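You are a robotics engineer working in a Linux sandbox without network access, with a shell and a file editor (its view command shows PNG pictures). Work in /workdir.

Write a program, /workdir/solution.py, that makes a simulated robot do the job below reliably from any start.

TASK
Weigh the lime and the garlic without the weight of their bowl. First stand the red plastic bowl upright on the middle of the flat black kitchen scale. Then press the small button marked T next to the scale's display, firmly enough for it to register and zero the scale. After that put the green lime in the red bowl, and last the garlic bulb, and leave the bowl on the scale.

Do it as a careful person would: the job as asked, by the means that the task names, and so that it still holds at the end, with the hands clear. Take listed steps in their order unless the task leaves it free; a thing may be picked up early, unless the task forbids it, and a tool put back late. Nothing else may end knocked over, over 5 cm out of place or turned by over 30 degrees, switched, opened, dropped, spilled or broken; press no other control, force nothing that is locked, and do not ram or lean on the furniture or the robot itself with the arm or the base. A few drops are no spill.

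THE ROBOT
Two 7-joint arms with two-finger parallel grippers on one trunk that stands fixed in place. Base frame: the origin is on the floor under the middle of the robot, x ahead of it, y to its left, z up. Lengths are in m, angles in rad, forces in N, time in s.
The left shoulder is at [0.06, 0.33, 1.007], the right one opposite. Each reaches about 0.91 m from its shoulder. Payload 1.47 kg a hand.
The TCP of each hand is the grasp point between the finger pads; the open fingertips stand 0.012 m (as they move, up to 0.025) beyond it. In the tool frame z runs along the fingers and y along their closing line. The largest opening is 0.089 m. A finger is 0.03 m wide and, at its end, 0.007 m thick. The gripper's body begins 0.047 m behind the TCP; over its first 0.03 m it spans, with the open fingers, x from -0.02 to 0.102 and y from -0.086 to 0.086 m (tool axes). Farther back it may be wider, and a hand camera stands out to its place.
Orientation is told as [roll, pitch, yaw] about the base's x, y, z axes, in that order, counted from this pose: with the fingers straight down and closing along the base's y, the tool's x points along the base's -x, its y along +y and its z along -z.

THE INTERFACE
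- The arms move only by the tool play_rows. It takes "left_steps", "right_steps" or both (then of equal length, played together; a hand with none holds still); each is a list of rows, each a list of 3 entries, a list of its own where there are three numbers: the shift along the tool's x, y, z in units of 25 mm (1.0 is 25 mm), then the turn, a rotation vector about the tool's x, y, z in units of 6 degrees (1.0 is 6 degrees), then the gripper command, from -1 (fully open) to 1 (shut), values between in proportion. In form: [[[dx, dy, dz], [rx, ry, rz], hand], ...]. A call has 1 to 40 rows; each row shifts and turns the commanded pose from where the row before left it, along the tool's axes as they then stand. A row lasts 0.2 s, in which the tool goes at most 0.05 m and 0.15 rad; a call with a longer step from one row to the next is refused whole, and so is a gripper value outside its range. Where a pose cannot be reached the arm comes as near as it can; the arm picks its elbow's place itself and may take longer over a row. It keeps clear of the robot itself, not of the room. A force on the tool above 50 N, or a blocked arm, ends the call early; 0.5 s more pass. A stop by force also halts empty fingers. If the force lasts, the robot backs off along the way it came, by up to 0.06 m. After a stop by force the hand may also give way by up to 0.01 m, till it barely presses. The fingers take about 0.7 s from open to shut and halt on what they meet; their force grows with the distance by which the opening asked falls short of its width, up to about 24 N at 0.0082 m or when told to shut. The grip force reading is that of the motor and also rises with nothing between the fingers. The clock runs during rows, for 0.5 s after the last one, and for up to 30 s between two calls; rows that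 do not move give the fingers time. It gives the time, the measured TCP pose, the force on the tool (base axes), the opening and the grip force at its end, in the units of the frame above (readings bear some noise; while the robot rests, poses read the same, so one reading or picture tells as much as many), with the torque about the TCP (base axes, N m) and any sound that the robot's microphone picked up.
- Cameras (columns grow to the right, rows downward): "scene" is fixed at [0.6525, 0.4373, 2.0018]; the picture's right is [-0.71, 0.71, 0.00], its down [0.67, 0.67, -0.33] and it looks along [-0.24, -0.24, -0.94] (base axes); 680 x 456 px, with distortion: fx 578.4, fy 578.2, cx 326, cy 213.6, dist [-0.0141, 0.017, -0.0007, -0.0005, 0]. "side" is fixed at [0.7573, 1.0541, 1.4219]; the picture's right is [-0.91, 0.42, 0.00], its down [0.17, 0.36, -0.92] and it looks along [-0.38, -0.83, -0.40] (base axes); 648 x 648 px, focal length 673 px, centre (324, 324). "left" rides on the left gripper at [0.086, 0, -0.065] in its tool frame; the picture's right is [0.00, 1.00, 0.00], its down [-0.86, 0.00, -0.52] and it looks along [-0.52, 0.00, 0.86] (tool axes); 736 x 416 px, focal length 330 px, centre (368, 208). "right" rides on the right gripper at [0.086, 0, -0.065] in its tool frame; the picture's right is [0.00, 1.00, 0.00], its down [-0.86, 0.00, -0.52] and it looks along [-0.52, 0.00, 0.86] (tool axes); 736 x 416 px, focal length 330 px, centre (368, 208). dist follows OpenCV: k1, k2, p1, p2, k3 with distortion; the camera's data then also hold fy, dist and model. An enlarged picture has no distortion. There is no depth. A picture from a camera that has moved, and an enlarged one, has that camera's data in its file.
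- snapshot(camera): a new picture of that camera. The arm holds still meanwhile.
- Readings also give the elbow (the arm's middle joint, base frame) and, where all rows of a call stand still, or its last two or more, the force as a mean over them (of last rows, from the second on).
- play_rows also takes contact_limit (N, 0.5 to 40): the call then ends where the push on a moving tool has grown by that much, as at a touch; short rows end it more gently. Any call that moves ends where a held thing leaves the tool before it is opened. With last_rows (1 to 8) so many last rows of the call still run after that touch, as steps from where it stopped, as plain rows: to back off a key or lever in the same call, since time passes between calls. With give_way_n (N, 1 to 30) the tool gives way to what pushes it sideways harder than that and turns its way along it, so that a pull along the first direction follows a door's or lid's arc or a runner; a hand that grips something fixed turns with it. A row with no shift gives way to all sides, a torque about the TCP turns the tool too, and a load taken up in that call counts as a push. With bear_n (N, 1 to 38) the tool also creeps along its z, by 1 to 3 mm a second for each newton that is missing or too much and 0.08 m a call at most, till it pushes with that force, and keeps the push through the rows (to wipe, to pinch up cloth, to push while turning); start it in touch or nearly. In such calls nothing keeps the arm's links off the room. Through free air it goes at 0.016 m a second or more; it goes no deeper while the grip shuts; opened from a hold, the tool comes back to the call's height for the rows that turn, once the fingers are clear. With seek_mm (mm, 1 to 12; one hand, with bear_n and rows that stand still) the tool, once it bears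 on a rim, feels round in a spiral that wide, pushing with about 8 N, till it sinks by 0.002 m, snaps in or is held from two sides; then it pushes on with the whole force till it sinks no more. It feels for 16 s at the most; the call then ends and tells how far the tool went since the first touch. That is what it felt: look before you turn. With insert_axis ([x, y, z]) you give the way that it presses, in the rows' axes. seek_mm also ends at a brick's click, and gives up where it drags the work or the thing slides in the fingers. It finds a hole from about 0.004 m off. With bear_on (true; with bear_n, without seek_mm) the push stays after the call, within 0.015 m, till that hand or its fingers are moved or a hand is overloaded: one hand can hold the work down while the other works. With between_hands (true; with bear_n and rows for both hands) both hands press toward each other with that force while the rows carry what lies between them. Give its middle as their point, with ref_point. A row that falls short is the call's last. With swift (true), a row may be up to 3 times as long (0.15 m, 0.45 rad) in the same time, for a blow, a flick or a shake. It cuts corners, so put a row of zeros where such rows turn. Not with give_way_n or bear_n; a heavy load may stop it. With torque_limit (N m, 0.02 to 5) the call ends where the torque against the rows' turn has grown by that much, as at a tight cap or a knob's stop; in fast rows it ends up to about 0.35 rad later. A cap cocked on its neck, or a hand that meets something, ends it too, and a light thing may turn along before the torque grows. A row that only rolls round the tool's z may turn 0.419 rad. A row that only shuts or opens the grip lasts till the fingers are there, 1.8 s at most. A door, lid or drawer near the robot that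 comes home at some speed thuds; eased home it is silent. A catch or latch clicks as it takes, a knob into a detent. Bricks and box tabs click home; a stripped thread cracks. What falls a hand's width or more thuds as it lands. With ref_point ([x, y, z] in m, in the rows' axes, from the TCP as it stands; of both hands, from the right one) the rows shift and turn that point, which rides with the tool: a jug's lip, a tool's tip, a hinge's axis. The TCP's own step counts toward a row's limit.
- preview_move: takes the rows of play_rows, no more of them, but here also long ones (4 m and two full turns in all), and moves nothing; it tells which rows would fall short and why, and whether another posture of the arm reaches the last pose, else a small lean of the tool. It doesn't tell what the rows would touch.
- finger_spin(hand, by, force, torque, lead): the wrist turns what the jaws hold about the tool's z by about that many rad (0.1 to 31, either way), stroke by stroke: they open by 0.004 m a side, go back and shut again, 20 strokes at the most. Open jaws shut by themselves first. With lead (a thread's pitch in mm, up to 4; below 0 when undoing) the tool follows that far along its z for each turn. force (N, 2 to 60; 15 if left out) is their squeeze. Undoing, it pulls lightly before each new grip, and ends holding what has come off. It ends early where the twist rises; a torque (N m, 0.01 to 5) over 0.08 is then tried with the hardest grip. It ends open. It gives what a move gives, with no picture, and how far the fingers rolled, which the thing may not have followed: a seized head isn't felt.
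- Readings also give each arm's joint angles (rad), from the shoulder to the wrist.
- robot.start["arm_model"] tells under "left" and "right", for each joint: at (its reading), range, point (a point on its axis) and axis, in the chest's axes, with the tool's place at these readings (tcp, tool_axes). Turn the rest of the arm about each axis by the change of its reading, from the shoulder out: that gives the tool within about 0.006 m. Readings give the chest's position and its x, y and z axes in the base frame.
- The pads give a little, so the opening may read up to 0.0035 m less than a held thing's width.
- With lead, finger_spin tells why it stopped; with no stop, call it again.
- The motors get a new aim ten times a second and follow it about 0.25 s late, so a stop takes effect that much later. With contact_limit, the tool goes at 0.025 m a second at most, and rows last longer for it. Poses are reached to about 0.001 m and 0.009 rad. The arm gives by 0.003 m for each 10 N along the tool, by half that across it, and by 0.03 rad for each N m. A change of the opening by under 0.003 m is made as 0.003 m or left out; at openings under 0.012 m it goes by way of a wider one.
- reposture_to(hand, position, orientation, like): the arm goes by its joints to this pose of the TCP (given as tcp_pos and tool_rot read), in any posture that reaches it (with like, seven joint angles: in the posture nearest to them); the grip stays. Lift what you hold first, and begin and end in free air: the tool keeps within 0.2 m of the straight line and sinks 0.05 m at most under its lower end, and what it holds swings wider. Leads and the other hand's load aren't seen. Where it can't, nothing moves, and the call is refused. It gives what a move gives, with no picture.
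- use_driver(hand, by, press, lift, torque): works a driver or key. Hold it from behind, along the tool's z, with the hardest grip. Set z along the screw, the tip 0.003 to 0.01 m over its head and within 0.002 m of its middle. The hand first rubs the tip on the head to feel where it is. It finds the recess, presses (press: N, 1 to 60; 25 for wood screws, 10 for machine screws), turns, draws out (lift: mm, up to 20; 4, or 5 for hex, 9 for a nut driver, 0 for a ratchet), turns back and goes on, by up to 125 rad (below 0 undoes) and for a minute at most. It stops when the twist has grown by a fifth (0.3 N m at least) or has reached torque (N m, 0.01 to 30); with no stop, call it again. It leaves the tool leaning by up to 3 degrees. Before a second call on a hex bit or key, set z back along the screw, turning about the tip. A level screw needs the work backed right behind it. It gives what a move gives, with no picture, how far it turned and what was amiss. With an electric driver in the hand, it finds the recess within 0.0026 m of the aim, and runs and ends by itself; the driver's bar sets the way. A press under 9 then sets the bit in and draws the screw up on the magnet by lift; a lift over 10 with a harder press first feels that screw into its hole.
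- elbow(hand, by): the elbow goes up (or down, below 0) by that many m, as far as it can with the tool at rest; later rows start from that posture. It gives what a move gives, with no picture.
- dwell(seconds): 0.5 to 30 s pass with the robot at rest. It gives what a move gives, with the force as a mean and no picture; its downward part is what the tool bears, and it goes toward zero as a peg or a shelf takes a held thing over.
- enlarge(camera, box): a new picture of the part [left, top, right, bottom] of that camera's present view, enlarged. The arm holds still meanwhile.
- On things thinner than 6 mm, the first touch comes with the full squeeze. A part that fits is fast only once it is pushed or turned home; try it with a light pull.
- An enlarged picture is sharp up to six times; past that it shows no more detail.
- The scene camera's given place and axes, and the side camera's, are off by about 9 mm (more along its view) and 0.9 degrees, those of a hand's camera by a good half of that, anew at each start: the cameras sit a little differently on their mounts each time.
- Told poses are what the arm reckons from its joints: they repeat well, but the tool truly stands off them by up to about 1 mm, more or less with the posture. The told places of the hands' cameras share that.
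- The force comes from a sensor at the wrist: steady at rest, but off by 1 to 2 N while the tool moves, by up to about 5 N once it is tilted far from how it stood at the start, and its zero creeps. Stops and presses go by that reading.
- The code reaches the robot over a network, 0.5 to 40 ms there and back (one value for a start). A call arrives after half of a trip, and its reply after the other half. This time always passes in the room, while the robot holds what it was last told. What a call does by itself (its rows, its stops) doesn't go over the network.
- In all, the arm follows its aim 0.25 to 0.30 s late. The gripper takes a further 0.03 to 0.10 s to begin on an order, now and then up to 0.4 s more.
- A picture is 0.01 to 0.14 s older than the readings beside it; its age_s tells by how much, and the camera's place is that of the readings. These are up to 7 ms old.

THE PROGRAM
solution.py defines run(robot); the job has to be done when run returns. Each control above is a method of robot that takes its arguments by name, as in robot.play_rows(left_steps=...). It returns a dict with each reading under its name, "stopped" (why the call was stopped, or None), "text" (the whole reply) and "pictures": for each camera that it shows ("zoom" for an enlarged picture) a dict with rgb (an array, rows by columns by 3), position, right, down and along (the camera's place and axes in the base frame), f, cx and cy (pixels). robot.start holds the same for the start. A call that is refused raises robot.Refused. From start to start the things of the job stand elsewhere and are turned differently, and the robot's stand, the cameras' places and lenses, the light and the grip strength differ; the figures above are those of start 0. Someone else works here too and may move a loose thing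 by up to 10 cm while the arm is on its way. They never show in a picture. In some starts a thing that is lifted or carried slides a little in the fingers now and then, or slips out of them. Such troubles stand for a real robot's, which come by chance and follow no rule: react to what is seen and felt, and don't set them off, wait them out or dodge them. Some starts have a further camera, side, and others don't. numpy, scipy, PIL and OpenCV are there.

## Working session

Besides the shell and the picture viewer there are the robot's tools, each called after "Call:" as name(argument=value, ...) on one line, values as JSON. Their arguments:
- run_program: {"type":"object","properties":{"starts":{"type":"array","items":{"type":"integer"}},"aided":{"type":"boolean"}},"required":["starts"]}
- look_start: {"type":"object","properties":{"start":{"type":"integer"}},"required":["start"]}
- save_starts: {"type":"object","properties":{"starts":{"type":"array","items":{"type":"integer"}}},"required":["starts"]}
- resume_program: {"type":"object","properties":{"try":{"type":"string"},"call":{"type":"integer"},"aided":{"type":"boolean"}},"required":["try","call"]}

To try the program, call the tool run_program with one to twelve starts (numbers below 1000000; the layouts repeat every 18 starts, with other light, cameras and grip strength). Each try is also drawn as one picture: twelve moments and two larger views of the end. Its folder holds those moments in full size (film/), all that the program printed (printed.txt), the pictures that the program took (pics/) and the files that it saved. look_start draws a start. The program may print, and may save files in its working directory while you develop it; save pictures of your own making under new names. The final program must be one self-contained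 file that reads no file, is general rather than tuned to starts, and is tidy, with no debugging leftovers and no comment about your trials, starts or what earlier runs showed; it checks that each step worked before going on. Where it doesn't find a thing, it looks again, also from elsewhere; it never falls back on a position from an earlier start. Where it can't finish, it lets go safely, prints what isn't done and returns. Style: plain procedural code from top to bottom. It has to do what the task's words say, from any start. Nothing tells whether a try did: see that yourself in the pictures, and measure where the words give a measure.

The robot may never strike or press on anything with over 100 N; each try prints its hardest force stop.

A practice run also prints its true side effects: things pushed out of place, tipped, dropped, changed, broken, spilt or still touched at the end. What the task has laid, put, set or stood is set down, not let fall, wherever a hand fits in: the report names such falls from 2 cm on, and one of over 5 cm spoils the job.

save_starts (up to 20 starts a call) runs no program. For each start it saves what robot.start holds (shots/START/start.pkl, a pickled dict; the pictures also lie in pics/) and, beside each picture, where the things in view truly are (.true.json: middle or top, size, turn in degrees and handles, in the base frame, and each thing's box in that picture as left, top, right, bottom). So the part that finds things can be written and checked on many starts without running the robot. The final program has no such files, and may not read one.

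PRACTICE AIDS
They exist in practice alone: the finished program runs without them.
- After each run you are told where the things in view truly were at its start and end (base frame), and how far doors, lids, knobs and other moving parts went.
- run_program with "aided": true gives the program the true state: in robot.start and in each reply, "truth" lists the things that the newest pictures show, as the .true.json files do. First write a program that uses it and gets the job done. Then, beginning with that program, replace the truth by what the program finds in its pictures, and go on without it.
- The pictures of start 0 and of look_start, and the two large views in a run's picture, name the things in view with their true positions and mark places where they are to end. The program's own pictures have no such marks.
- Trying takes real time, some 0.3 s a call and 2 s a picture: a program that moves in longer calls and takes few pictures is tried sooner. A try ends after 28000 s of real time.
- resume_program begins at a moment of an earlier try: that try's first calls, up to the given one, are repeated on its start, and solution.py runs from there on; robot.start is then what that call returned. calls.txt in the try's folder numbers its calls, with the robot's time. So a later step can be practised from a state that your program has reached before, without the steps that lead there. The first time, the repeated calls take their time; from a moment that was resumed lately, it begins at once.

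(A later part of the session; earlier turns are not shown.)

View /workdir/m.png

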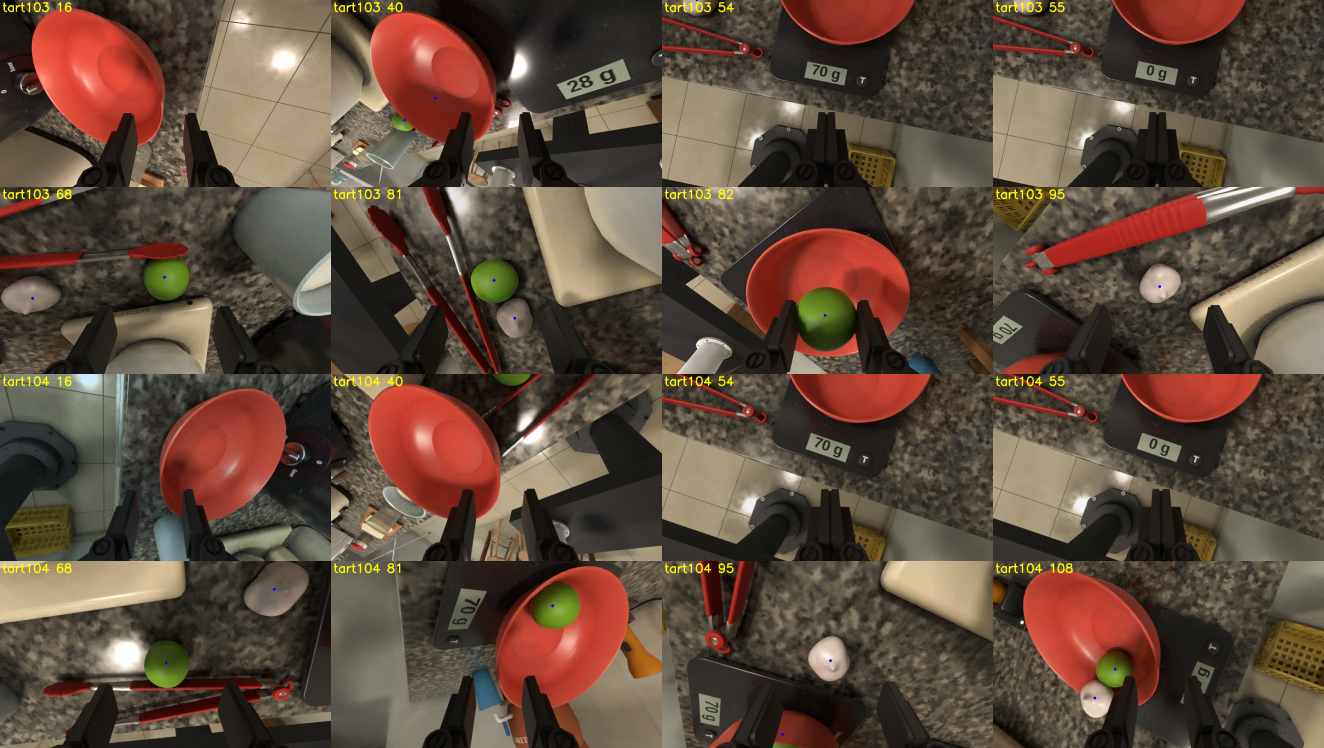

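```bash
cd /workdir && cat build.sh && wc -l src/*.py && cat src/a_motion.py src/b_camera.py
```

```text
cd /workdir; cat src/[a-x]_*.py > solution.py; [ "$1" = final ] || cat src/z_debug.py >> solution.py; python3 -c "import solution"
  183 src/a_motion.py
  141 src/b_camera.py
  213 src/c_find.py
  176 src/d_map.py
  126 src/e_plan.py
  311 src/f_steps.py
   49 src/z_debug.py
 1199 total
"""Weighs the lime and the garlic: bowl onto the scale, press T, then lime and garlic into the bowl.

Before each step both hand cameras sweep the counter. The sweep tells where the things are, whether the
step before worked, and which space is free; grasps and paths are then chosen for the most room.
"""
import itertools

import cv2
import numpy as np
from scipy import ndimage
from scipy.optimize import least_squares
from scipy.spatial.transform import Rotation

# ---------------------------------------------------------------- geometry

HANDS = ("left", "right")
UP = np.array([0.0, 0.0, 1.0])
FINGERS_DOWN = np.diag([-1.0, 1.0, -1.0])


def unit(v):
    v = np.asarray(v, float)
    return v / np.maximum(np.linalg.norm(v, axis=-1, keepdims=True), 1e-9)


def dot(a, b):
    return np.sum(a * b, axis=-1, keepdims=True)


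def apart(a, b):
    """Distance as seen from above."""
    return np.linalg.norm((a - b)[..., :2], axis=-1)


def ramp(value, start, end):
    return np.clip((value - start) / (end - start), 0, 1)


def turn(vector):
    return Rotation.from_rotvec(vector).as_matrix()


def heading(degrees):
    angle = np.radians(degrees)
    return np.stack([np.cos(angle), np.sin(angle), np.zeros_like(angle)], axis=-1)


def attitude(yaw, pitch, roll):
    """Tool axes from degrees. The camera stands out toward the heading yaw; pitch swings the fingertips
    toward that heading and roll swings them to the left of it."""
    angles = np.stack(np.broadcast_arrays(yaw + 180.0, pitch, -1.0 * roll), axis=-1)
    return Rotation.from_euler("ZYX", angles, degrees=True).as_matrix() @ FINGERS_DOWN


def choices(*values):
    """All combinations of the given values, as one array for each argument."""
    return np.array(list(itertools.product(*values)), float).T


# ---------------------------------------------------------------- the arms

FULL_OPENING = 0.089
UPPER_ARM, FOREARM, FOREARM_BEND = 0.2976, 0.3512, 0.2227
WRIST_BACK, WRIST_SIDE = 0.247, 0.076


def shoulder(job, hand):
    start = job["robot"].start
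    return np.array(start["chest position"]) + start["arm_model"][hand]["point"][0]


def bearing(job, hand, point):
    offset = point - shoulder(job, hand)
    return np.degrees(np.arctan2(offset[..., 1], offset[..., 0]))


def posture(job, hand, pos, rot):
    """With the elbow up: the wrist's distance from the shoulder, and the turn of the last joint."""
    along, across = rot[..., 2], rot[..., 0]
    top = pos - WRIST_BACK * along - shoulder(job, hand)
    forearm = unit(top)
    for _ in range(4):
        side = unit(forearm - dot(forearm, along) * along)
        wrist = top - WRIST_SIDE * side
        stretch = np.linalg.norm(wrist, axis=-1, keepdims=True)
        out = wrist / stretch
        cosine = (stretch ** 2 + FOREARM ** 2 - UPPER_ARM ** 2) / (2 * stretch * FOREARM)
        dip = np.arccos(np.clip(cosine, -1, 1)) - FOREARM_BEND
        forearm = out * np.cos(dip) - unit(UP - out[..., 2:] * out) * np.sin(dip)
    twist = np.arctan2(dot(np.cross(side, across), along), dot(side, across))
    return stretch[..., 0], twist[..., 0]


def strain(job, hand, pos, rot):
    """A cost that is 0 for easy poses, a few units near the arm's limits and 100 or more beyond them."""
    stretch, twist = posture(job, hand, pos, rot)
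    return (2 * ramp(stretch, 0.60, 0.63) + 100 * (stretch > 0.632) + 3 * ramp(stretch, 0.3, 0.22)
            + 3 * ramp(np.abs(twist), 2.0, 2.65) + 100 * (np.abs(twist) > 2.65))


def note(job, reply):
    job["now"].update(reply)
    return reply


def tool_pose(job, hand):
    rot = Rotation.from_euler("xyz", job["now"][hand + "_tool_rot"]).as_matrix() @ FINGERS_DOWN
    return np.array(job["now"][hand + "_tcp_pos"]), rot


def still_row(job, hand):
    return [[0, 0, 0], [0, 0, 0], float(np.clip(1 - 2 * job["opening"][hand] / FULL_OPENING, -1, 1))]


def rows_through(job, hand, poses, step):
    pos, rot = tool_pose(job, hand)
    rows = []
    for next_pos, next_rot in poses:
        shift = next_pos - pos
        spin = Rotation.from_matrix(rot.T @ next_rot).as_rotvec()
        count = int(max(np.linalg.norm(shift) / step, np.linalg.norm(spin) / 0.145)) + 1
        for i in range(count):
            axes = rot @ turn(spin * i / count)
            rows.append([(axes.T @ shift / count / 0.025).tolist(), (np.degrees(spin) / count / 6).tolist(),
                         still_row(job, hand)[2]])
        pos, rot = next_pos, next_rot
    return rows


def play(job, rows, **options):
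    """Plays rows for one hand or both; tells why they were stopped, or None."""
    count = max(map(len, rows.values()))
    rows = {hand: own + [still_row(job, hand)] * (count - len(own)) for hand, own in rows.items()}
    for i in range(0, count, 40):
        reply = job["robot"].play_rows(**{hand + "_steps": own[i:i + 40] for hand, own in rows.items()}, **options)
        if note(job, reply)["stopped"]:
            return reply["stopped"]
    return None


def is_at(job, hand, pos, rot, tolerance):
    here, axes = tool_pose(job, hand)
    return np.linalg.norm(here - pos) < tolerance and np.abs(axes - rot).max() < 0.04 + 4 * tolerance


def move(job, hand, poses, step=0.045, **options):
    """Moves a hand through poses; tells whether it came to the last of them unhindered."""
    stopped = play(job, {hand: rows_through(job, hand, poses, step)}, **options)
    return not stopped and is_at(job, hand, *poses[-1], 0.012)


def set_opening(job, hand, opening):
    job["opening"][hand] = opening
    play(job, {hand: [still_row(job, hand)] * 3})
    return job["now"][hand + "_opening"]


def holds(job, hand):
    """Whether something keeps the shut fingers apart; after a stop they are first given time."""
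    if job["now"].get("stopped"):
        set_opening(job, hand, 0.0)
    return job["now"][hand + "_opening"] > 0.001


def borne(job, hand):
    """The downward force on the resting tool."""
    return -note(job, job["robot"].dwell(seconds=1.0))[hand + "_contact_force"][2]


def swing(job, hand, pos, rot, step):
    """Poses on the straight way to a pose, turning the way round that the last joint allows."""
    here, axes = tool_pose(job, hand)
    model = job["robot"].start["arm_model"][hand]
    twist_now = job["now"][hand + "_joint angles"][6] * np.dot(model["axis"][6], model["tool_axes"][2])
    ends = []
    for point, tool, twist in ((here, axes, twist_now), (pos, rot, posture(job, hand, pos, rot)[1])):
        yaw, pitch, roll = Rotation.from_matrix(tool @ FINGERS_DOWN).as_euler("ZYX", degrees=True)
        yaw -= 180 + bearing(job, hand, point)
        ends.append(np.r_[point, yaw - 360 * np.round((yaw + np.degrees(twist)) / 360), pitch, -roll])
    change = ends[1] - ends[0]
    change[3] += bearing(job, hand, pos) - bearing(job, hand, here)
    way = np.linspace(*ends, int(max(np.linalg.norm(change[:3]) / step, np.linalg.norm(change[3:]) / 7)) + 2)
    return way[:, :3], attitude(way[:, 3] + bearing(job, hand, way[:, :3]), way[:, 4], way[:, 5])


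# ---------------------------------------------------------------- cameras

CELL = 0.002
MAP_SHAPE = (230, 680)


def blur(image, sigma):
    return cv2.GaussianBlur(np.asarray(image, np.float32), (0, 0), sigma)


def disc(radius):
    return cv2.getStructuringElement(cv2.MORPH_ELLIPSE, (2 * radius + 1, 2 * radius + 1))


def as_view(picture, hand):
    """A picture with its camera; colours and brightness are reckoned against the speckled stone in it."""
    rgb = blur(picture["rgb"], 0.7) + 1
    grey = rgb.mean(axis=2)
    red, blue = np.log(rgb[..., 0] / rgb[..., 1]), np.log(rgb[..., 2] / rgb[..., 1])
    speckle = np.abs(grey - cv2.medianBlur((grey - 1).astype(np.uint8), 15) - 1) > 0.08 * grey + 2
    stone = (blur(speckle, 6) > 0.35) & (np.abs(red) < 0.4) & (np.abs(blue) < 0.5)
    if stone.sum() < 2000:
        stone = np.abs(red) <= np.percentile(np.abs(red), 40)
    axes = np.array([picture["right"], picture["down"], picture["along"]], float)
    pos = np.array(picture["position"], float)
    return {"hand": hand, "grey": grey, "light": grey / np.median(grey[stone]),
            "red": red - np.median(red[stone]), "blue": blue - np.median(blue[stone]),
            "told": (pos, axes), "pos": pos, "axes": axes,
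            "f": picture["f"], "centre": np.array([picture["cx"], picture["cy"]]) - 0.5}


def remount(view, error):
    """Corrects a view's camera place by the shift and turn of the camera on its mount."""
    pos, axes = view["told"]
    view["pos"], view["axes"] = pos + axes.T @ error[:3], turn(error[3:]) @ axes
    return view


def look(job, hand):
    return remount(as_view(job["robot"].snapshot(camera=hand)["pictures"][hand], hand), job["mount"][hand])


def project(view, points):
    seen = (points - view["pos"]) @ view["axes"].T
    return view["centre"] + view["f"] * seen[..., :2] / np.maximum(seen[..., 2:], 1e-4)


def rays(view, pixels):
    flat = (np.asarray(pixels, float) - view["centre"]) / view["f"]
    return unit(flat @ view["axes"][:2] + view["axes"][2])


def on_level(view, pixels, z):
    ray = rays(view, pixels)
    return view["pos"] + ray * (z - view["pos"][2]) / np.minimum(ray[..., 2:], -1e-3)


def flatten(view, image, corner, down, right, shape):
    """Resamples an image on a plane: cell (i, j) is the point corner + i * down + j * right."""
    lens = np.array([[view["f"], 0, view["centre"][0]], [0, view["f"], view["centre"][1]], [0, 0, 1]])
    warp = lens @ view["axes"] @ np.column_stack([right, down, corner - view["pos"]])
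    return cv2.warpPerspective(image, warp, shape[::-1], flags=cv2.INTER_LINEAR | cv2.WARP_INVERSE_MAP)


def map_corner(job, height=0.0):
    return np.array([job["edge"] - 0.04, -0.62, job["top"] + height])


def map_cells(job):
    return map_corner(job) + CELL * np.stack([*np.indices(MAP_SHAPE), np.zeros(MAP_SHAPE)], axis=-1)


def from_above(job, view, image, height=0.0):
    return flatten(view, image, map_corner(job, height), [CELL, 0, 0], [0, CELL, 0], MAP_SHAPE)


def features(grey, mask=None):
    image = np.clip(np.sqrt(grey) * 16, 0, 255).astype(np.uint8)
    points, marks = cv2.SIFT_create(2500, contrastThreshold=0.02).detectAndCompute(image, mask)
    return np.array([p.pt for p in points]).reshape(-1, 2) - 0.25, marks


def matches(first, second):
    if min(len(first[0]), len(second[0])) < 8:
        return np.zeros((0, 2)), np.zeros((0, 2))
    found = cv2.BFMatcher().knnMatch(first[1], second[1], k=2)
    pairs = np.array([(a.queryIdx, a.trainIdx) for a, b in found if a.distance < 0.75 * b.distance], int).reshape(-1, 2)
    return first[0][pairs[:, 0]], second[0][pairs[:, 1]]


def crossing(origins, directions):
    """The point nearest to a bundle of rays (the last but one axis runs over the rays)."""
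    across = np.eye(3) - directions[..., :, None] * directions[..., None, :]
    return np.linalg.solve(across.sum(axis=-3) + 1e-9 * np.eye(3), (across @ origins[..., None]).sum(axis=-3))[..., 0]


def find_counter(pairs):
    """Height and front edge of the counter, from pairs of views a hand's width apart."""
    points = np.zeros((0, 3))
    for one, two in pairs:
        here, there = matches(features(one["grey"]), features(two["grey"]))
        directions = np.stack([rays(one, here), rays(two, there)], axis=1)
        points = np.vstack([points, crossing(np.array([one["pos"], two["pos"]]), directions)])
    points = points[(points[:, 0] > 0.3) & (points[:, 2] > 0.5) & (points[:, 2] < 1.15)]
    level = np.abs(points[:, 2, None] - points[:, 2]) < 0.008
    if level.sum(axis=1).max(initial=0) < 40:
        return None
    points = points[level[level.sum(axis=1).argmax()]]
    return np.median(points[:, 2]), np.percentile(points[:, 0], 2) - 0.01


def calibrate(job, views):
    """Finds the mounting errors of both hand cameras and the height at which all views of the stone agree."""
    marks = []
    for view in views:
        grey = from_above(job, view, view["grey"])
        marks.append(features(grey, cv2.erode((grey > 0).astype(np.uint8), np.ones((13, 13)))))
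    links = []
    for i, one in enumerate(views):
        for j, two in enumerate(views[:i]):
            here, there = matches(marks[i], marks[j])
            close = np.linalg.norm(here - there, axis=1) * CELL < 0.045
            spots = [map_corner(job) + CELL * np.c_[cells[close, ::-1], np.zeros(close.sum())] for cells in (here, there)]
            if close.sum() >= 8:
                links.append((one, two, project(one, spots[0]), project(two, spots[1])))

    def misfit(guess):
        job["mount"] = {"left": guess[:6], "right": guess[6:12]}
        for view in views:
            remount(view, job["mount"][view["hand"]])
        gaps = [(on_level(one, here, guess[12]) - on_level(two, there, guess[12]))[:, :2].ravel()
                for one, two, here, there in links]
        return np.concatenate(gaps + [0.2 * guess[:12]]) * 1000

    guess = np.r_[job["mount"]["left"], job["mount"]["right"], job["top"]]
    for loss in ("soft_l1", "cauchy"):
        guess = least_squares(misfit, guess, loss=loss, x_scale=0.005, max_nfev=40).x
    job["top"] = guess[12]
    return np.sum(np.abs(misfit(guess)) < 1.0) > 300
```

```bash
cd /workdir && cat src/c_find.py
```

```text
# ---------------------------------------------------------------- finding things

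BOWL_PROFILE = np.array([[0.0, 0.040], [0.006, 0.049], [0.012, 0.056], [0.02, 0.064], [0.03, 0.070], [0.04, 0.074],
                         [0.05, 0.077], [0.061, 0.079]])
BOWL_HEIGHT, BOWL_RADIUS = BOWL_PROFILE[-1]
SCALE_HEIGHT = 0.018
DISPLAY_SIZE = (0.061, 0.0255)
DISPLAY_TO_BUTTON, DISPLAY_TO_PAN = 0.0555, 0.104
FOOD = {"lime": {"radius": 0.0235, "rest": 0.021, "weight": 0.7},
        "garlic": {"radius": 0.022, "rest": 0.017, "weight": 0.4}}
COLOURS = ("light", "red", "blue")


def likeness(name, light, red, blue):
    """How much each pixel has the colour of the lime or of the garlic, from 0 to 1."""
    red, blue = blur(red, 1), blur(blue, 1)
    if name == "lime":
        return ramp(blue, -0.25, -0.5) * ramp(red, 0.15, -0.05)
    return ramp(light, 1.1, 1.45) * ramp(red + blue, 0.015, 0.055) * ramp(red, 0.4, 0.25)


def roundness(image, radius):
    """How well a filled disc of that radius (in cells) with an empty ring round it fits at each place."""
    reach = int(1.6 * radius)
    distance = np.hypot(*np.mgrid[-reach:reach + 1, -reach:reach + 1]) / radius
    inside, ring = ramp(distance, 1.0, 0.8), ramp(distance, 1.0, 1.2) * (distance < 1.55)
    return cv2.filter2D(image, -1, inside / inside.sum() - ring / ring.sum(), borderType=cv2.BORDER_CONSTANT)


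def sight(view, name, near):
    """The direction in which this view shows the food close to a given point, or None."""
    line = unit(near - view["pos"])
    if line @ view["axes"][2] < 0.5:
        return None
    right = unit(np.cross(view["axes"][1], line)) / 1000
    down = np.cross(line, right)
    light, red, blue = (flatten(view, view[key], near - 60 * (right + down), down, right, (121, 121)) for key in COLOURS)
    shade = np.clip(np.percentile(light, 55), 0.5, 1.0)
    fit = roundness(likeness(name, light / shade, red, blue), FOOD[name]["radius"] * 1000)[38:83, 38:83]
    row, column = np.unravel_index(fit.argmax(), fit.shape)
    if fit.max() < 0.55 or max(abs(row - 22), abs(column - 22)) == 22:
        return None
    return unit(near + (row - 22) * down + (column - 22) * right - view["pos"])


def fix_food(views, name, near):
    """The middle of the food where the views' sightings cross, and how many views agree on it."""
    seen = [(view["pos"], sight(view, name, near)) for view in views]
    seen = [pair for pair in seen if pair[1] is not None]
    while len(seen) >= 2:
        origins, directions = (np.array(part) for part in zip(*seen))
        middle = crossing(origins, directions)
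        miss = np.linalg.norm(np.cross(middle - origins, directions), axis=1)
        if miss.max() < 0.004:
            return middle, len(seen) * ((directions @ directions.T).min() < 0.98)
        del seen[miss.argmax()]
    return near, 0


def find_food(job, views, name):
    """The middle of the lime or the garlic, whether it lies on the counter or on something low."""
    best, most = None, 1
    for height in (0.02, 0.045):
        flats = [[from_above(job, view, view[key], height) for key in COLOURS] for view in views]
        cover = np.sum([flat[0] > 0 for flat in flats], axis=0, dtype=np.float32)
        votes = sum(likeness(name, *flat) for flat in flats) / np.maximum(cover, 2)
        fit = roundness(votes, FOOD[name]["radius"] / CELL)
        for cell in np.argwhere((fit > 0.25) & (fit == ndimage.maximum_filter(fit, 21))):
            middle, count = fix_food(views, name, map_corner(job, height) + CELL * np.r_[cell, 0])
            if count > most and 0.005 < middle[2] - job["top"] < 0.1:
                best, most = middle, count
    return best


def food_shift(view, name, middle):
    """How far one view shows the food moved sideways from where it was, or None if it is not seen near there."""
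    line = sight(view, name, middle)
    return None if line is None else view["pos"] + line * (middle[2] - view["pos"][2]) / min(line[2], -0.1) - middle


def bowl_outline(view):
    """Rays along the free outline of the largest red patch, and the ray to its middle."""
    red = cv2.morphologyEx((view["red"] > 0.5).astype(np.uint8), cv2.MORPH_OPEN, disc(11))
    outlines = cv2.findContours(red, cv2.RETR_EXTERNAL, cv2.CHAIN_APPROX_NONE)[0]
    outline = max(outlines, key=cv2.contourArea, default=None)
    if outline is None or cv2.contourArea(outline) < 4000:
        return None
    hull = cv2.convexHull(outline)
    pixels = outline[::4, 0].astype(float)
    free = np.array([cv2.pointPolygonTest(hull, tuple(p), True) < 1.5 for p in pixels])
    free &= (pixels > 3).all(axis=1) & (pixels < np.array(red.shape[::-1]) - 4).all(axis=1)
    return (view["pos"], rays(view, pixels[free]), rays(view, pixels.mean(axis=0))) if free.sum() > 15 else None


def bowl_misfit(seen, middle, axes):
    """By how many mm each outline ray misses the surface of a bowl with that middle and those axes."""
    misses = []
    for pos, edge, _ in seen:
        start, ray = (pos - middle) @ axes, edge @ axes
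        length = (BOWL_PROFILE[:, 0] - BOWL_HEIGHT / 2 - start[2]) / ray[:, 2:]
        radius = np.hypot(start[0] + length * ray[:, :1], start[1] + length * ray[:, 1:2])
        misses.append((radius - BOWL_PROFILE[:, 1]).min(axis=1) * 1000)
    return np.concatenate(misses)


def fit_outline(misfit, guess):
    """The best fit near a guess, and the share of the outline that it explains."""
    for loss in ("soft_l1", "cauchy"):
        guess = least_squares(misfit, guess, loss=loss, f_scale=1.5, x_scale="jac", max_nfev=40).x
    return np.mean(np.abs(misfit(guess)) < 3.0), guess


def find_bowl(job, views):
    """Fits the bowl's shape to its outlines: the middle of its foot and the way that its mouth faces."""
    seen = [outline for outline in map(bowl_outline, views) if outline]
    best, most = None, 0.5
    for pos, _, ray in sorted(seen, key=lambda outline: -len(outline[1]))[:3 * (len(seen) > 1)]:
        for way_up in (1, -1):
            share, fit = fit_outline(lambda g: np.r_[bowl_misfit(seen, g[:3], turn([*g[3:], 0]) * way_up), g[3:] * 10],
                                     np.r_[pos + ray * (job["top"] + 0.045 - pos[2]) / min(ray[2], -0.1), 0, 0])
            if share > most and 0.01 < fit[2] - job["top"] < 0.16:
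                mouth = turn([*fit[3:], 0])[:, 2] * way_up
                best, most = {"foot": fit[:3] - mouth * BOWL_HEIGHT / 2, "mouth": mouth}, share
    return best


def bowl_axes(bowl):
    return Rotation.align_vectors([bowl["mouth"]], [UP])[0].as_matrix()


def bowl_points(bowl):
    rings = [radius * heading(np.arange(0, 360, 15.0)) + height * UP
             for height, radius in [(0, 0.02), *BOWL_PROFILE[[0, 2, 4, 7]]]]
    return bowl["foot"] + np.vstack(rings) @ bowl_axes(bowl).T


def bowl_shift(view, bowl):
    """How far one view shows the bowl moved sideways from where it was, or None if it is not seen."""
    seen = bowl_outline(view)
    if seen is None:
        return None
    middle, axes = bowl["foot"] + bowl["mouth"] * BOWL_HEIGHT / 2, bowl_axes(bowl)
    share, fit = fit_outline(lambda g: bowl_misfit([seen], np.r_[g, middle[2]], axes), middle[:2])
    return np.r_[fit - middle[:2], 0] if share > 0.5 else None


def scale_patch(view, display, ahead, half_width, half_depth, cell):
    """The scale's top round its display as it is read: the far side is up."""
    right = np.cross(ahead, UP)
    shape = (round(2 * half_depth / cell) + 1, round(2 * half_width / cell) + 1)
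    return flatten(view, view["light"], display + half_depth * ahead - half_width * right, -cell * ahead, cell * right, shape)


def find_scale(job, views):
    """Finds the pale display with the T beside it on black, which fixes the button and the middle of the pan."""
    down, right = np.mgrid[-16:17, -70:71] / 1000
    panel = (np.abs(right) < DISPLAY_SIZE[0] / 2) & (np.abs(down) < DISPLAY_SIZE[1] / 2)
    digits = (np.abs(right) < 0.018) & (np.abs(down) < 0.008)
    letter = np.hypot(right - DISPLAY_TO_BUTTON, down) < 0.004
    pattern = blur(panel - 0.25 * digits + 0.8 * letter, 1)
    found = []
    for view in views:
        pale = (view["light"] > 1.2) & (view["red"] < -0.04) | (view["grey"] > 240)
        pale = cv2.morphologyEx(from_above(job, view, pale.astype(np.uint8), SCALE_HEIGHT), cv2.MORPH_CLOSE, disc(1))
        for outline in cv2.findContours(pale, cv2.RETR_LIST, cv2.CHAIN_APPROX_SIMPLE)[0]:
            (column, row), sides, angle = cv2.minAreaRect(outline)
            if not (0.05 < max(sides) * CELL < 0.07 and 0.016 < min(sides) * CELL < 0.033):
                continue
            middle = map_corner(job, SCALE_HEIGHT) + CELL * np.array([row, column, 0])
            angle = (0 if sides[0] > sides[1] else 90) - angle
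            tries = []
            for degrees in np.r_[-6:7, 174:187]:
                ahead = heading(angle + degrees)
                patch = scale_patch(view, middle, ahead, 0.076, 0.022, 0.001)
                fit = cv2.matchTemplate(patch, pattern, cv2.TM_CCOEFF_NORMED)
                i, j = np.unravel_index(fit.argmax(), fit.shape)
                patch = patch[i:i + 33, j:j + 141]
                if patch[letter].mean() > 1.4 * np.median(patch[right > 0.04]) > 0:
                    tries.append((fit.max(), middle + ((6 - i) * ahead + (j - 6) * np.cross(ahead, UP)) / 1000, ahead))
            found += sorted(tries, key=lambda entry: entry[0])[-1:]
    top = max(found, key=lambda entry: entry[0], default=None)
    if top is None or top[0] < 0.8:
        return None
    good = [entry for entry in found if entry[0] > top[0] - 0.03 and np.linalg.norm(entry[1] - top[1]) < 0.006]
    display, ahead = np.mean([entry[1] for entry in good], axis=0), unit(np.sum([entry[2] for entry in good], axis=0))
    return {"display": display, "ahead": ahead, "pan": display + DISPLAY_TO_PAN * ahead,
            "button": display + DISPLAY_TO_BUTTON * np.cross(ahead, UP)}


def shows_zero(view, scale):
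    """Whether the display reads "0 g": two signs, of which the first is a ring."""
    patch = scale_patch(view, scale["display"], scale["ahead"], 0.028, 0.0105, 0.00025)
    ink = patch < (np.percentile(patch, 80) + np.percentile(patch, 2)) / 2
    labels, _ = ndimage.label(ink.sum(axis=0) >= 4)
    signs = [span for span, in ndimage.find_objects(labels) if span.stop - span.start > 12]
    if len(signs) != 2 or signs[1].stop - signs[0].start > 135:
        return False
    first = ink[:, signs[0]]
    hole = ndimage.binary_fill_holes(np.pad(first, ((1, 0), (0, 0)), constant_values=True))[1:] & ~first
    heights = [rows.stop - rows.start for rows, _ in ndimage.find_objects(ndimage.label(hole)[0])]
    return max(heights, default=0) > 0.5 * first.any(axis=1).sum()


def changed(job, before, after):
    """Whether something on the counter has moved between two views from the same place."""
    one, two = ([blur(from_above(job, view, view[key], 0.02), 1.5) for key in COLOURS] for view in (before, after))
    light = np.log((one[0] + 0.1) / (two[0] + 0.1))
    differs = (np.abs(light) > 0.3) | (np.abs(one[1] - two[1]) > 0.25) | (np.abs(one[2] - two[2]) > 0.25)
    for view in (before, after):
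        differs &= blur(from_above(job, view, np.ones_like(view["grey"]), 0.02), 1.5) > 0.99
    return cv2.erode(differs[30:].astype(np.uint8), disc(5), borderValue=0).any()
```

```bash
cd /workdir && cat src/d_map.py src/e_plan.py
```

```text
# ---------------------------------------------------------------- what stands in the way

TALL, LAYER = 0.16, 0.004


def bare_counter(job, views):
    """For each view, the cells in which it shows the counter itself: there its speckle matches other views'."""
    speckles, masks = [], []
    for view in views:
        light = np.log(blur(from_above(job, view, view["light"]), 0.6) + 0.05)
        red, blue = from_above(job, view, view["red"]), from_above(job, view, view["blue"])
        bright = cv2.morphologyEx((light > 0.45).astype(np.uint8), cv2.MORPH_OPEN, disc(2)) > 0
        smooth = np.abs(light - blur(light, 1.5)) < 0.025
        smooth = cv2.morphologyEx(smooth.astype(np.uint8), cv2.MORPH_OPEN, disc(3))
        other = (np.abs(red) > 0.3) | (np.abs(blue) > 0.3) | (light < -2.5) | (smooth > 0)
        other |= bright & (cv2.dilate(smooth, disc(8)) > 0)
        mask = 1.0 - cv2.dilate(other.astype(np.float32), disc(1))
        speckles.append((light - blur(light * mask, 2.5) / (blur(mask, 2.5) + 1e-3)) * mask)
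        masks.append(mask)
    votes = np.zeros((len(views),) + MAP_SHAPE, np.float32)
    for i, one in enumerate(speckles):
        for j, two in enumerate(speckles[:i]):
            both = masks[i] * masks[j]
            power = np.sqrt(blur(one * one * both, 4) * blur(two * two * both, 4))
            agreement = ramp(blur(one * two, 4) / (power + 1e-4), 0.5, 0.85) * both * (blur(both, 4) > 0.3)
            votes[i] += agreement
            votes[j] += agreement
    return [cv2.morphologyEx((vote > 0.9).astype(np.uint8), cv2.MORPH_OPEN, disc(1)) for vote in votes]


def clutter_heights(job, views, foods):
    """Upper bounds for the height of things: all space through which some view sees bare counter is free."""
    levels = np.arange(0, TALL + 0.06, LAYER)
    free = np.zeros((len(levels),) + MAP_SHAPE, bool)
    cells = map_cells(job)
    for view, bare in zip(views, bare_counter(job, views)):
        over = bare.copy()
        for name, middle in foods.items():
            if sight(view, name, middle) is not None:
                miss = np.linalg.norm(np.cross(unit(cells - view["pos"]), middle - view["pos"]), axis=-1)
                over |= miss < FOOD[name]["radius"] + 0.005
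        over = cv2.morphologyEx(over, cv2.MORPH_CLOSE, disc(7))
        row, column, rise = (view["pos"] - map_corner(job)) / CELL
        for k, level in enumerate(levels):
            shrink = max(1 - level / CELL / rise, 0.01)
            warp = np.array([[shrink, 0, column * (1 - shrink)], [0, shrink, row * (1 - shrink)]])
            free[k] |= cv2.warpAffine(bare if level < 0.034 else over, warp, MAP_SHAPE[::-1]) > 0
    # A gap under an overhang is no top: the space has to stay free for some way up.
    count = np.cumsum(free, axis=0, dtype=np.int16)
    top = free[:-15] & (count[15:] - count[:-15] >= 13)
    heights = np.where(free.any(axis=0), np.maximum(levels[free.argmax(axis=0)], 0.1), TALL)
    heights = np.where(top.any(axis=0), np.minimum(levels[top.argmax(axis=0)], heights), heights)
    heights[cells[..., 0] < job["edge"] + 0.025] = 0
    return ndimage.median_filter(np.minimum(heights, TALL), 3)


def bridged(heights):
    """Joins thin things across short gaps, where bright steel mirrors the counter and passes for it."""
    solid = (heights > 0.012).astype(np.uint8)
    thin = solid - cv2.morphologyEx(solid, cv2.MORPH_OPEN, disc(4))
    rows, columns = np.mgrid[-14:15, -14:15]
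    for x, y, _ in heading(np.arange(0, 180, 5.0)):
        line = np.abs(rows * y - columns * x) <= 0.5
        short, long = ((line & (np.hypot(rows, columns) < half)).astype(np.uint8) for half in (7.5, 14.5))
        joined = cv2.morphologyEx(cv2.morphologyEx(thin, cv2.MORPH_OPEN, short), cv2.MORPH_CLOSE, long)
        heights = np.maximum(heights, 0.028 * joined)
    return heights


def free_space(job, scene, without=None):
    """Signed distance to the nearest thing for each cell above the counter; what is TALL has no upper end."""
    cells, heights = map_cells(job), scene["heights"].copy()
    scale, bowl = scene["scale"], scene["bowl"]
    foods = {name: scene[name] for name in FOOD if scene[name] is not None}
    radius = apart(cells, bowl["foot"] + bowl["mouth"] * BOWL_HEIGHT)
    heights[radius < BOWL_RADIUS + 0.008] = 0
    for name, middle in foods.items():
        beside = apart(cells, middle) - FOOD[name]["radius"]
        heights[(beside < 0.005) | (beside < 0.011) & (heights < 0.014)] = 0
        labels, _ = ndimage.label(heights)
        heights[~np.isin(labels, labels[beside > 0.011])] = 0
    heights = bridged(heights)
    offset = cells - scale["pan"]
    beyond = np.maximum(np.abs(offset @ scale["ahead"] + 0.018) - 0.11, np.abs(offset @ np.cross(scale["ahead"], UP)) - 0.085)
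    heights[beyond < 0.01] = np.minimum(heights[beyond < 0.01], 0.03)
    heights[beyond < 0] = SCALE_HEIGHT
    if without != "bowl":
        wall = (radius > BOWL_PROFILE[0, 1]) & (radius < BOWL_RADIUS + 0.003)
        rise = np.interp(radius[wall] + 0.004, BOWL_PROFILE[:, 1], BOWL_PROFILE[:, 0])
        heights[wall] = bowl["foot"][2] - job["top"] + rise
    for name, middle in foods.items():
        if name != without:
            heights[apart(cells, middle) < FOOD[name]["radius"]] = middle[2] - job["top"] + 0.02
    layers = []
    for level in np.arange(LAYER / 2, TALL, LAYER):
        solid = (heights > max(level, 0.007)).astype(np.uint8)
        outside, inside = (cv2.distanceTransform(mask, cv2.DIST_L2, 5) for mask in (1 - solid, solid))
        layers.append(np.minimum(outside - inside, 50) * CELL)
    flat = np.stack(layers, axis=-1)
    space = flat.copy()
    for up in range(1, 10):
        space[..., up:] = np.minimum(space[..., up:], np.hypot(np.maximum(flat[..., :-up], 0), (up - 0.5) * LAYER))
    return space


def room(job, space, pos, rot, points):
    """For each tool pose, the least distance of the given tool points from the things."""
    places = pos[..., None, :] + points @ np.swapaxes(rot, -1, -2)
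    index = np.floor((places - map_corner(job)) / [CELL, CELL, LAYER] + [0.5, 0.5, 0]).astype(int)
    index = np.clip(index, 0, np.array(space.shape) - 1)
    return space[index[..., 0], index[..., 1], index[..., 2]].min(axis=-1)


def tip_reach(opening):
    """How far the fingertips stand beyond the TCP; they swing forward as they shut."""
    return np.sqrt(0.055 ** 2 - (opening / 2 - 0.009) ** 2) - 0.031


def finger_points(opening):
    half, tip = opening / 2, tip_reach(opening)
    knuckle = [np.interp(opening, [0, 0.05, 0.089], ends) for ends in ([0.051, 0.074, 0.087], [-0.033, -0.048, -0.06])]
    link = np.linspace([half + 0.018, tip - 0.042], knuckle, 5)
    one = np.vstack([choices(np.linspace(-0.016, 0.016, 5), [half + 0.007], tip - np.array([0, 0.012, 0.025, 0.038])).T,
                     choices([-0.016, 0.016], [half], [tip, tip - 0.02]).T,
                     choices([-0.008, 0.008], [half + 0.013], [tip - 0.009, tip - 0.025]).T,
                     np.c_[np.full(5, -0.012), link], np.c_[np.full(5, 0.012), link]])
    return np.vstack([one, one * [1, -1, 1]])


def body_points():
    """The gripper's housing with the box on its back, the camera and the wrist."""
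    square = np.array([[x, y] for x in (-1, 0, 1) for y in (-1, -0.5, 0, 0.5, 1) if x or abs(y) == 1])
    housing = [np.c_[square * [x, y], np.full(len(square), z)]
               for x, y, z in ((0.022, 0.048, -0.047), (0.027, 0.05, -0.075), (0.032, 0.048, -0.11), (0.035, 0.043, -0.15))]
    wrist = [0.045 * heading(np.arange(0, 360, 45.0)) + [0, 0, z] for z in (-0.2, -0.28)]
    box = choices([-0.058], [-0.019, 0, 0.019], [-0.085, -0.13]).T
    camera = [[x, y, z] for x, z in ((0.072, -0.061), (0.094, -0.047), (0.108, -0.069), (0.086, -0.085), (0.055, -0.085))
              for y in (-0.02, 0, 0.02)]
    return np.vstack(housing + wrist + [box, camera])


def hand_room(job, space, pos, rot, opening):
    """The room round the hand in mm, counted up to what is ample; the housing needs more than the fingers."""
    fingers = room(job, space, pos, rot, finger_points(opening))
    body = room(job, space, pos, rot, body_points())
    return 1000 * np.minimum(np.minimum(fingers, 0.7 * body), 0.012)


def route(job, hand, space, pos, rot, load=None):
    """A low way to a pose: the straight one, lifted and drawn back toward the robot where things are near.
    A load is kept over the counter."""
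    line, rots = swing(job, hand, pos, rot, 0.025 if load is not None else 0.035)
    order = np.r_[[0] * 8, np.arange(len(line)), [len(line) - 1] * 8]
    line, rots = line[order], rots[order]
    offsets = choices(np.arange(9) * -0.018, [0], np.arange(11) * 0.018).T.reshape(9, 11, 3)
    points = np.vstack([finger_points(job["now"][hand + "_opening"]), body_points()] + ([] if load is None else [load]))
    swerve = 0.3 * np.hypot(*np.mgrid[-1:2, -1:2])
    totals = [np.where(np.linalg.norm(offsets, axis=-1) == 0, 0, 1e9)]
    for point, axes in zip(line[1:], rots[1:]):
        lack = np.maximum(0.03 - room(job, space, point + offsets, axes, points), 0) * 1000
        cost = lack ** 2 / 20 + strain(job, hand, point + offsets, axes) + offsets @ [-12, 0, 8]
        if load is not None:
            cost += 10 * ramp((point + offsets + axes @ load.mean(axis=0))[..., 0] - job["edge"], 0.09, 0.0)
        totals.append(cost + ndimage.grey_erosion(totals[-1], structure=-swerve, mode="nearest"))
    cell, way = np.array([0, 0]), []
    for total in totals[-2::-1]:
        way.append(offsets[tuple(cell)])
        near = np.pad(total, 1, constant_values=1e12)[cell[0]:cell[0] + 3, cell[1]:cell[1] + 3] + swerve
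        cell = cell + np.unravel_index(near.argmin(), (3, 3)) - 1
    way = line + np.array([offsets[0, 0]] + way[::-1])
    keep = np.r_[True, np.diff(order) > 0] | np.r_[True, np.abs(np.diff(way, axis=0)).max(axis=1) > 0]
    way, rots = way[keep], rots[keep]
    way[1:-1] = (way[:-2] + 2 * way[1:-1] + way[2:]) / 4
    return list(zip(way[1:], rots[1:]))


# ---------------------------------------------------------------- choosing poses

WALL_SLOPE = 19.0
RIM_OPENING = 0.036
HOPELESS = -40.0


def rim_grip(bowl, inward, side):
    """Tool poses that pinch the bowl's wall; inward is the heading from the pinch to the bowl's middle."""
    axes = bowl_axes(bowl)
    pos = bowl["foot"] + (UP * (BOWL_HEIGHT - 0.009) - heading(inward) * (BOWL_RADIUS - 0.003)) @ axes.T
    return pos, axes @ attitude(inward - 90 * side, 0, WALL_SLOPE * side)


def plan_bowl_place(job, hand, space, pan, side):
    """The best pose to stand the bowl on the pan. At the end of its reach the arm tips the bowl a little,
    or leaves it short for the other arm to finish."""
    best = (-np.inf,)
    outward = bearing(job, hand, pan)
    turns = np.arange(-150, 151, 15.0)
    for tip, short in itertools.product((0, 4, 8, 12), (0, 0.006, 0.02, 0.04)):
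        mouth = unit(UP - np.tan(np.radians(tip)) * heading(outward))
        foot = pan - short * heading(outward) + UP * BOWL_PROFILE[0, 1] * np.sin(np.radians(tip))
        pos, rot = rim_grip({"foot": foot, "mouth": mouth}, outward + turns, side)
        score = (hand_room(job, space, pos, rot, 0.03) - strain(job, hand, pos + 0.015 * UP, rot)
                 - np.abs(turns) / 45 - tip / 4 - short * 400)
        if score.max() > best[0]:
            best = (score.max(), pos[score.argmax()], rot[score.argmax()])
    return best


def plan_bowl_grip(job, scene, space):
    """The best hand and pose to take the bowl by its rim, or None."""
    best = {"score": HOPELESS}
    turns = np.arange(-165, 181, 15.0)
    for hand, side in itertools.product(HANDS, (1, -1)):
        pos, rot = rim_grip(scene["bowl"], bearing(job, hand, scene["bowl"]["foot"]) + turns, side)
        above = pos - 0.06 * rot[..., 2]
        score = (np.minimum(hand_room(job, space, pos, rot, RIM_OPENING), hand_room(job, space, above, rot, RIM_OPENING))
                 - np.maximum(strain(job, hand, pos + 0.02 * UP, rot), strain(job, hand, above, rot))
                 - np.abs(turns) / 30 - failures(job, hand, pos, rot)
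                 + plan_bowl_place(job, hand, space, scene["scale"]["pan"], side)[0] + 0.1 * side)
        k = score.argmax()
        if score[k] > best["score"]:
            best = {"score": score[k], "hand": hand, "pos": pos[k], "rot": rot[k], "above": above[k],
                    "opening": RIM_OPENING, "side": side}
    return best if "hand" in best else None


def failures(job, hand, pos, rot):
    """A cost for poses like those that were tried here in vain."""
    cost = np.zeros(len(pos))
    for old_hand, old_pos, old_rot in job["failed"]:
        alike = ramp(np.linalg.norm(rot - old_rot, axis=(1, 2)), 0.8, 0.2) * (apart(pos, old_pos) < 0.025)
        cost += 8 * alike * (hand == old_hand)
    return cost


def spots_in_bowl(scene, name):
    """Where the food's middle may come to rest in the bowl: to one side, clear of what lies there."""
    foot = scene["bowl"]["foot"]
    around = heading(np.arange(0, 360, 60.0))
    offsets = 0.021 * around
    for other in FOOD:
        if other != name and in_bowl(scene, other):
            offsets = np.vstack([reach * heading(np.arange(0, 360, 20.0)) for reach in (0.018, 0.023, 0.028, 0.035)])
            merit = np.minimum(apart(foot + offsets, scene[other]), 0.046) - 0.5 * np.linalg.norm(offsets, axis=1)
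            offsets = offsets[np.argsort(-merit)[:4]]
    climb = 0.8 * np.maximum(np.linalg.norm(offsets, axis=1, keepdims=True) - 0.024, 0)
    return foot + offsets + UP * (0.006 + FOOD[name]["rest"] + climb)


def spots_on_counter(job, space, name):
    """Open places on the counter between the shoulders, where one hand can leave food for the other."""
    cells = map_cells(job)
    merit = np.minimum(space[..., 0], 0.05) - 0.1 * apart(cells, np.array([job["edge"] + 0.12, 0, 0]))
    return cells.reshape(-1, 3)[[merit.argmax()]] + UP * FOOD[name]["rest"]


def plan_food_place(job, hand, space, spots, held, opening):
    """The best pose to set food down at one of the spots; held is its middle in the tool's axes."""
    spot, yaw, tilt, gap = choices(range(len(spots)), np.arange(-150, 151, 15), (0, 12, 24, 32, 40), (0, 0.005, 0.01))
    spots = spots[spot.astype(int)] + gap[:, None] * UP
    outward = bearing(job, hand, spots)
    rot = turn(np.cross(heading(outward), UP) * np.radians(tilt)[:, None]) @ attitude(outward + yaw, 0, 0)
    pos = spots - rot @ held
    above = pos + 0.03 * UP - 0.035 * rot[..., 2]
    dip = -((finger_points(opening) - held) @ np.swapaxes(rot, 1, 2))[..., 2].min(axis=1)
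    score = (np.minimum(hand_room(job, space, pos, rot, opening), hand_room(job, space, above, rot, opening))
             - np.maximum(strain(job, hand, pos + 0.02 * UP, rot), strain(job, hand, above, rot))
             - tilt / 12 - np.abs(yaw) / 200 - 600 * gap - 1000 * np.maximum(dip - 0.019, 0))
    return score, pos, rot, above


def plan_food_grip(job, scene, space, name):
    """The best hand and pose to take the food, or None. The fingers need room both open and shut."""
    middle, width = scene[name], 2 * FOOD[name]["radius"]
    yaw, pitch, roll, aside = choices(np.arange(0, 360, 7.5), (-16, -8, 0, 10, 20, 30, 40), (-14, -7, 0, 7, 14),
                                      (-0.004, 0, 0.004))
    rot = attitude(yaw, pitch, roll)
    # The fingertips go as far past the food's middle as what it lies on allows.
    corner = 0.016 * np.abs(rot[:, 2, 0]) + (width / 2 + 0.008) * np.abs(rot[:, 2, 1]) - aside * rot[:, 2, 0]
    depth = np.minimum((FOOD[name]["rest"] - 0.003 - corner) / -rot[:, 2, 2], 0.015)
    pos = middle + rot[..., 0] * aside[:, None] - rot[..., 2] * (tip_reach(width) - depth)[:, None]
    above = pos - 0.06 * rot[..., 2]
    merit = (-np.abs(pitch) / 20 - np.abs(roll) / 10 - 400 * np.abs(aside)
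             - 600 * np.maximum(0.011 - depth, 0) - 100 * (depth < 0.004))
    merits, relays = {}, {}
    for hand in HANDS:
        placing = plan_food_place(job, hand, space, spots_in_bowl(scene, name), 0.008 * UP, width + 0.012)[0].max()
        relays[hand] = placing <= HOPELESS
        merits[hand] = (merit - np.maximum(strain(job, hand, pos, rot), strain(job, hand, above, rot))
                        - failures(job, hand, pos, rot) + (-10 if relays[hand] else 0.3 * placing))
    shut = hand_room(job, space, pos, rot, width)
    best = {"score": HOPELESS}
    for opening, cramp in ((width + 0.028, 0), (width + 0.02, 1.5), (width + 0.013, 4)):
        clear = np.min([hand_room(job, space, pos - back * rot[..., 2], rot, opening) for back in (0, 0.03, 0.06)], axis=0)
        for hand in HANDS:
            score = merits[hand] + 0.6 * clear + 0.4 * shut + 2 * np.minimum(np.minimum(clear, shut) - 5, 0) - cramp
            k = score.argmax()
            if score[k] > best["score"]:
                best = {"score": score[k], "hand": hand, "pos": pos[k], "rot": rot[k], "above": above[k],
                        "opening": opening, "relay": relays[hand]}
    return best if "hand" in best else None
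```

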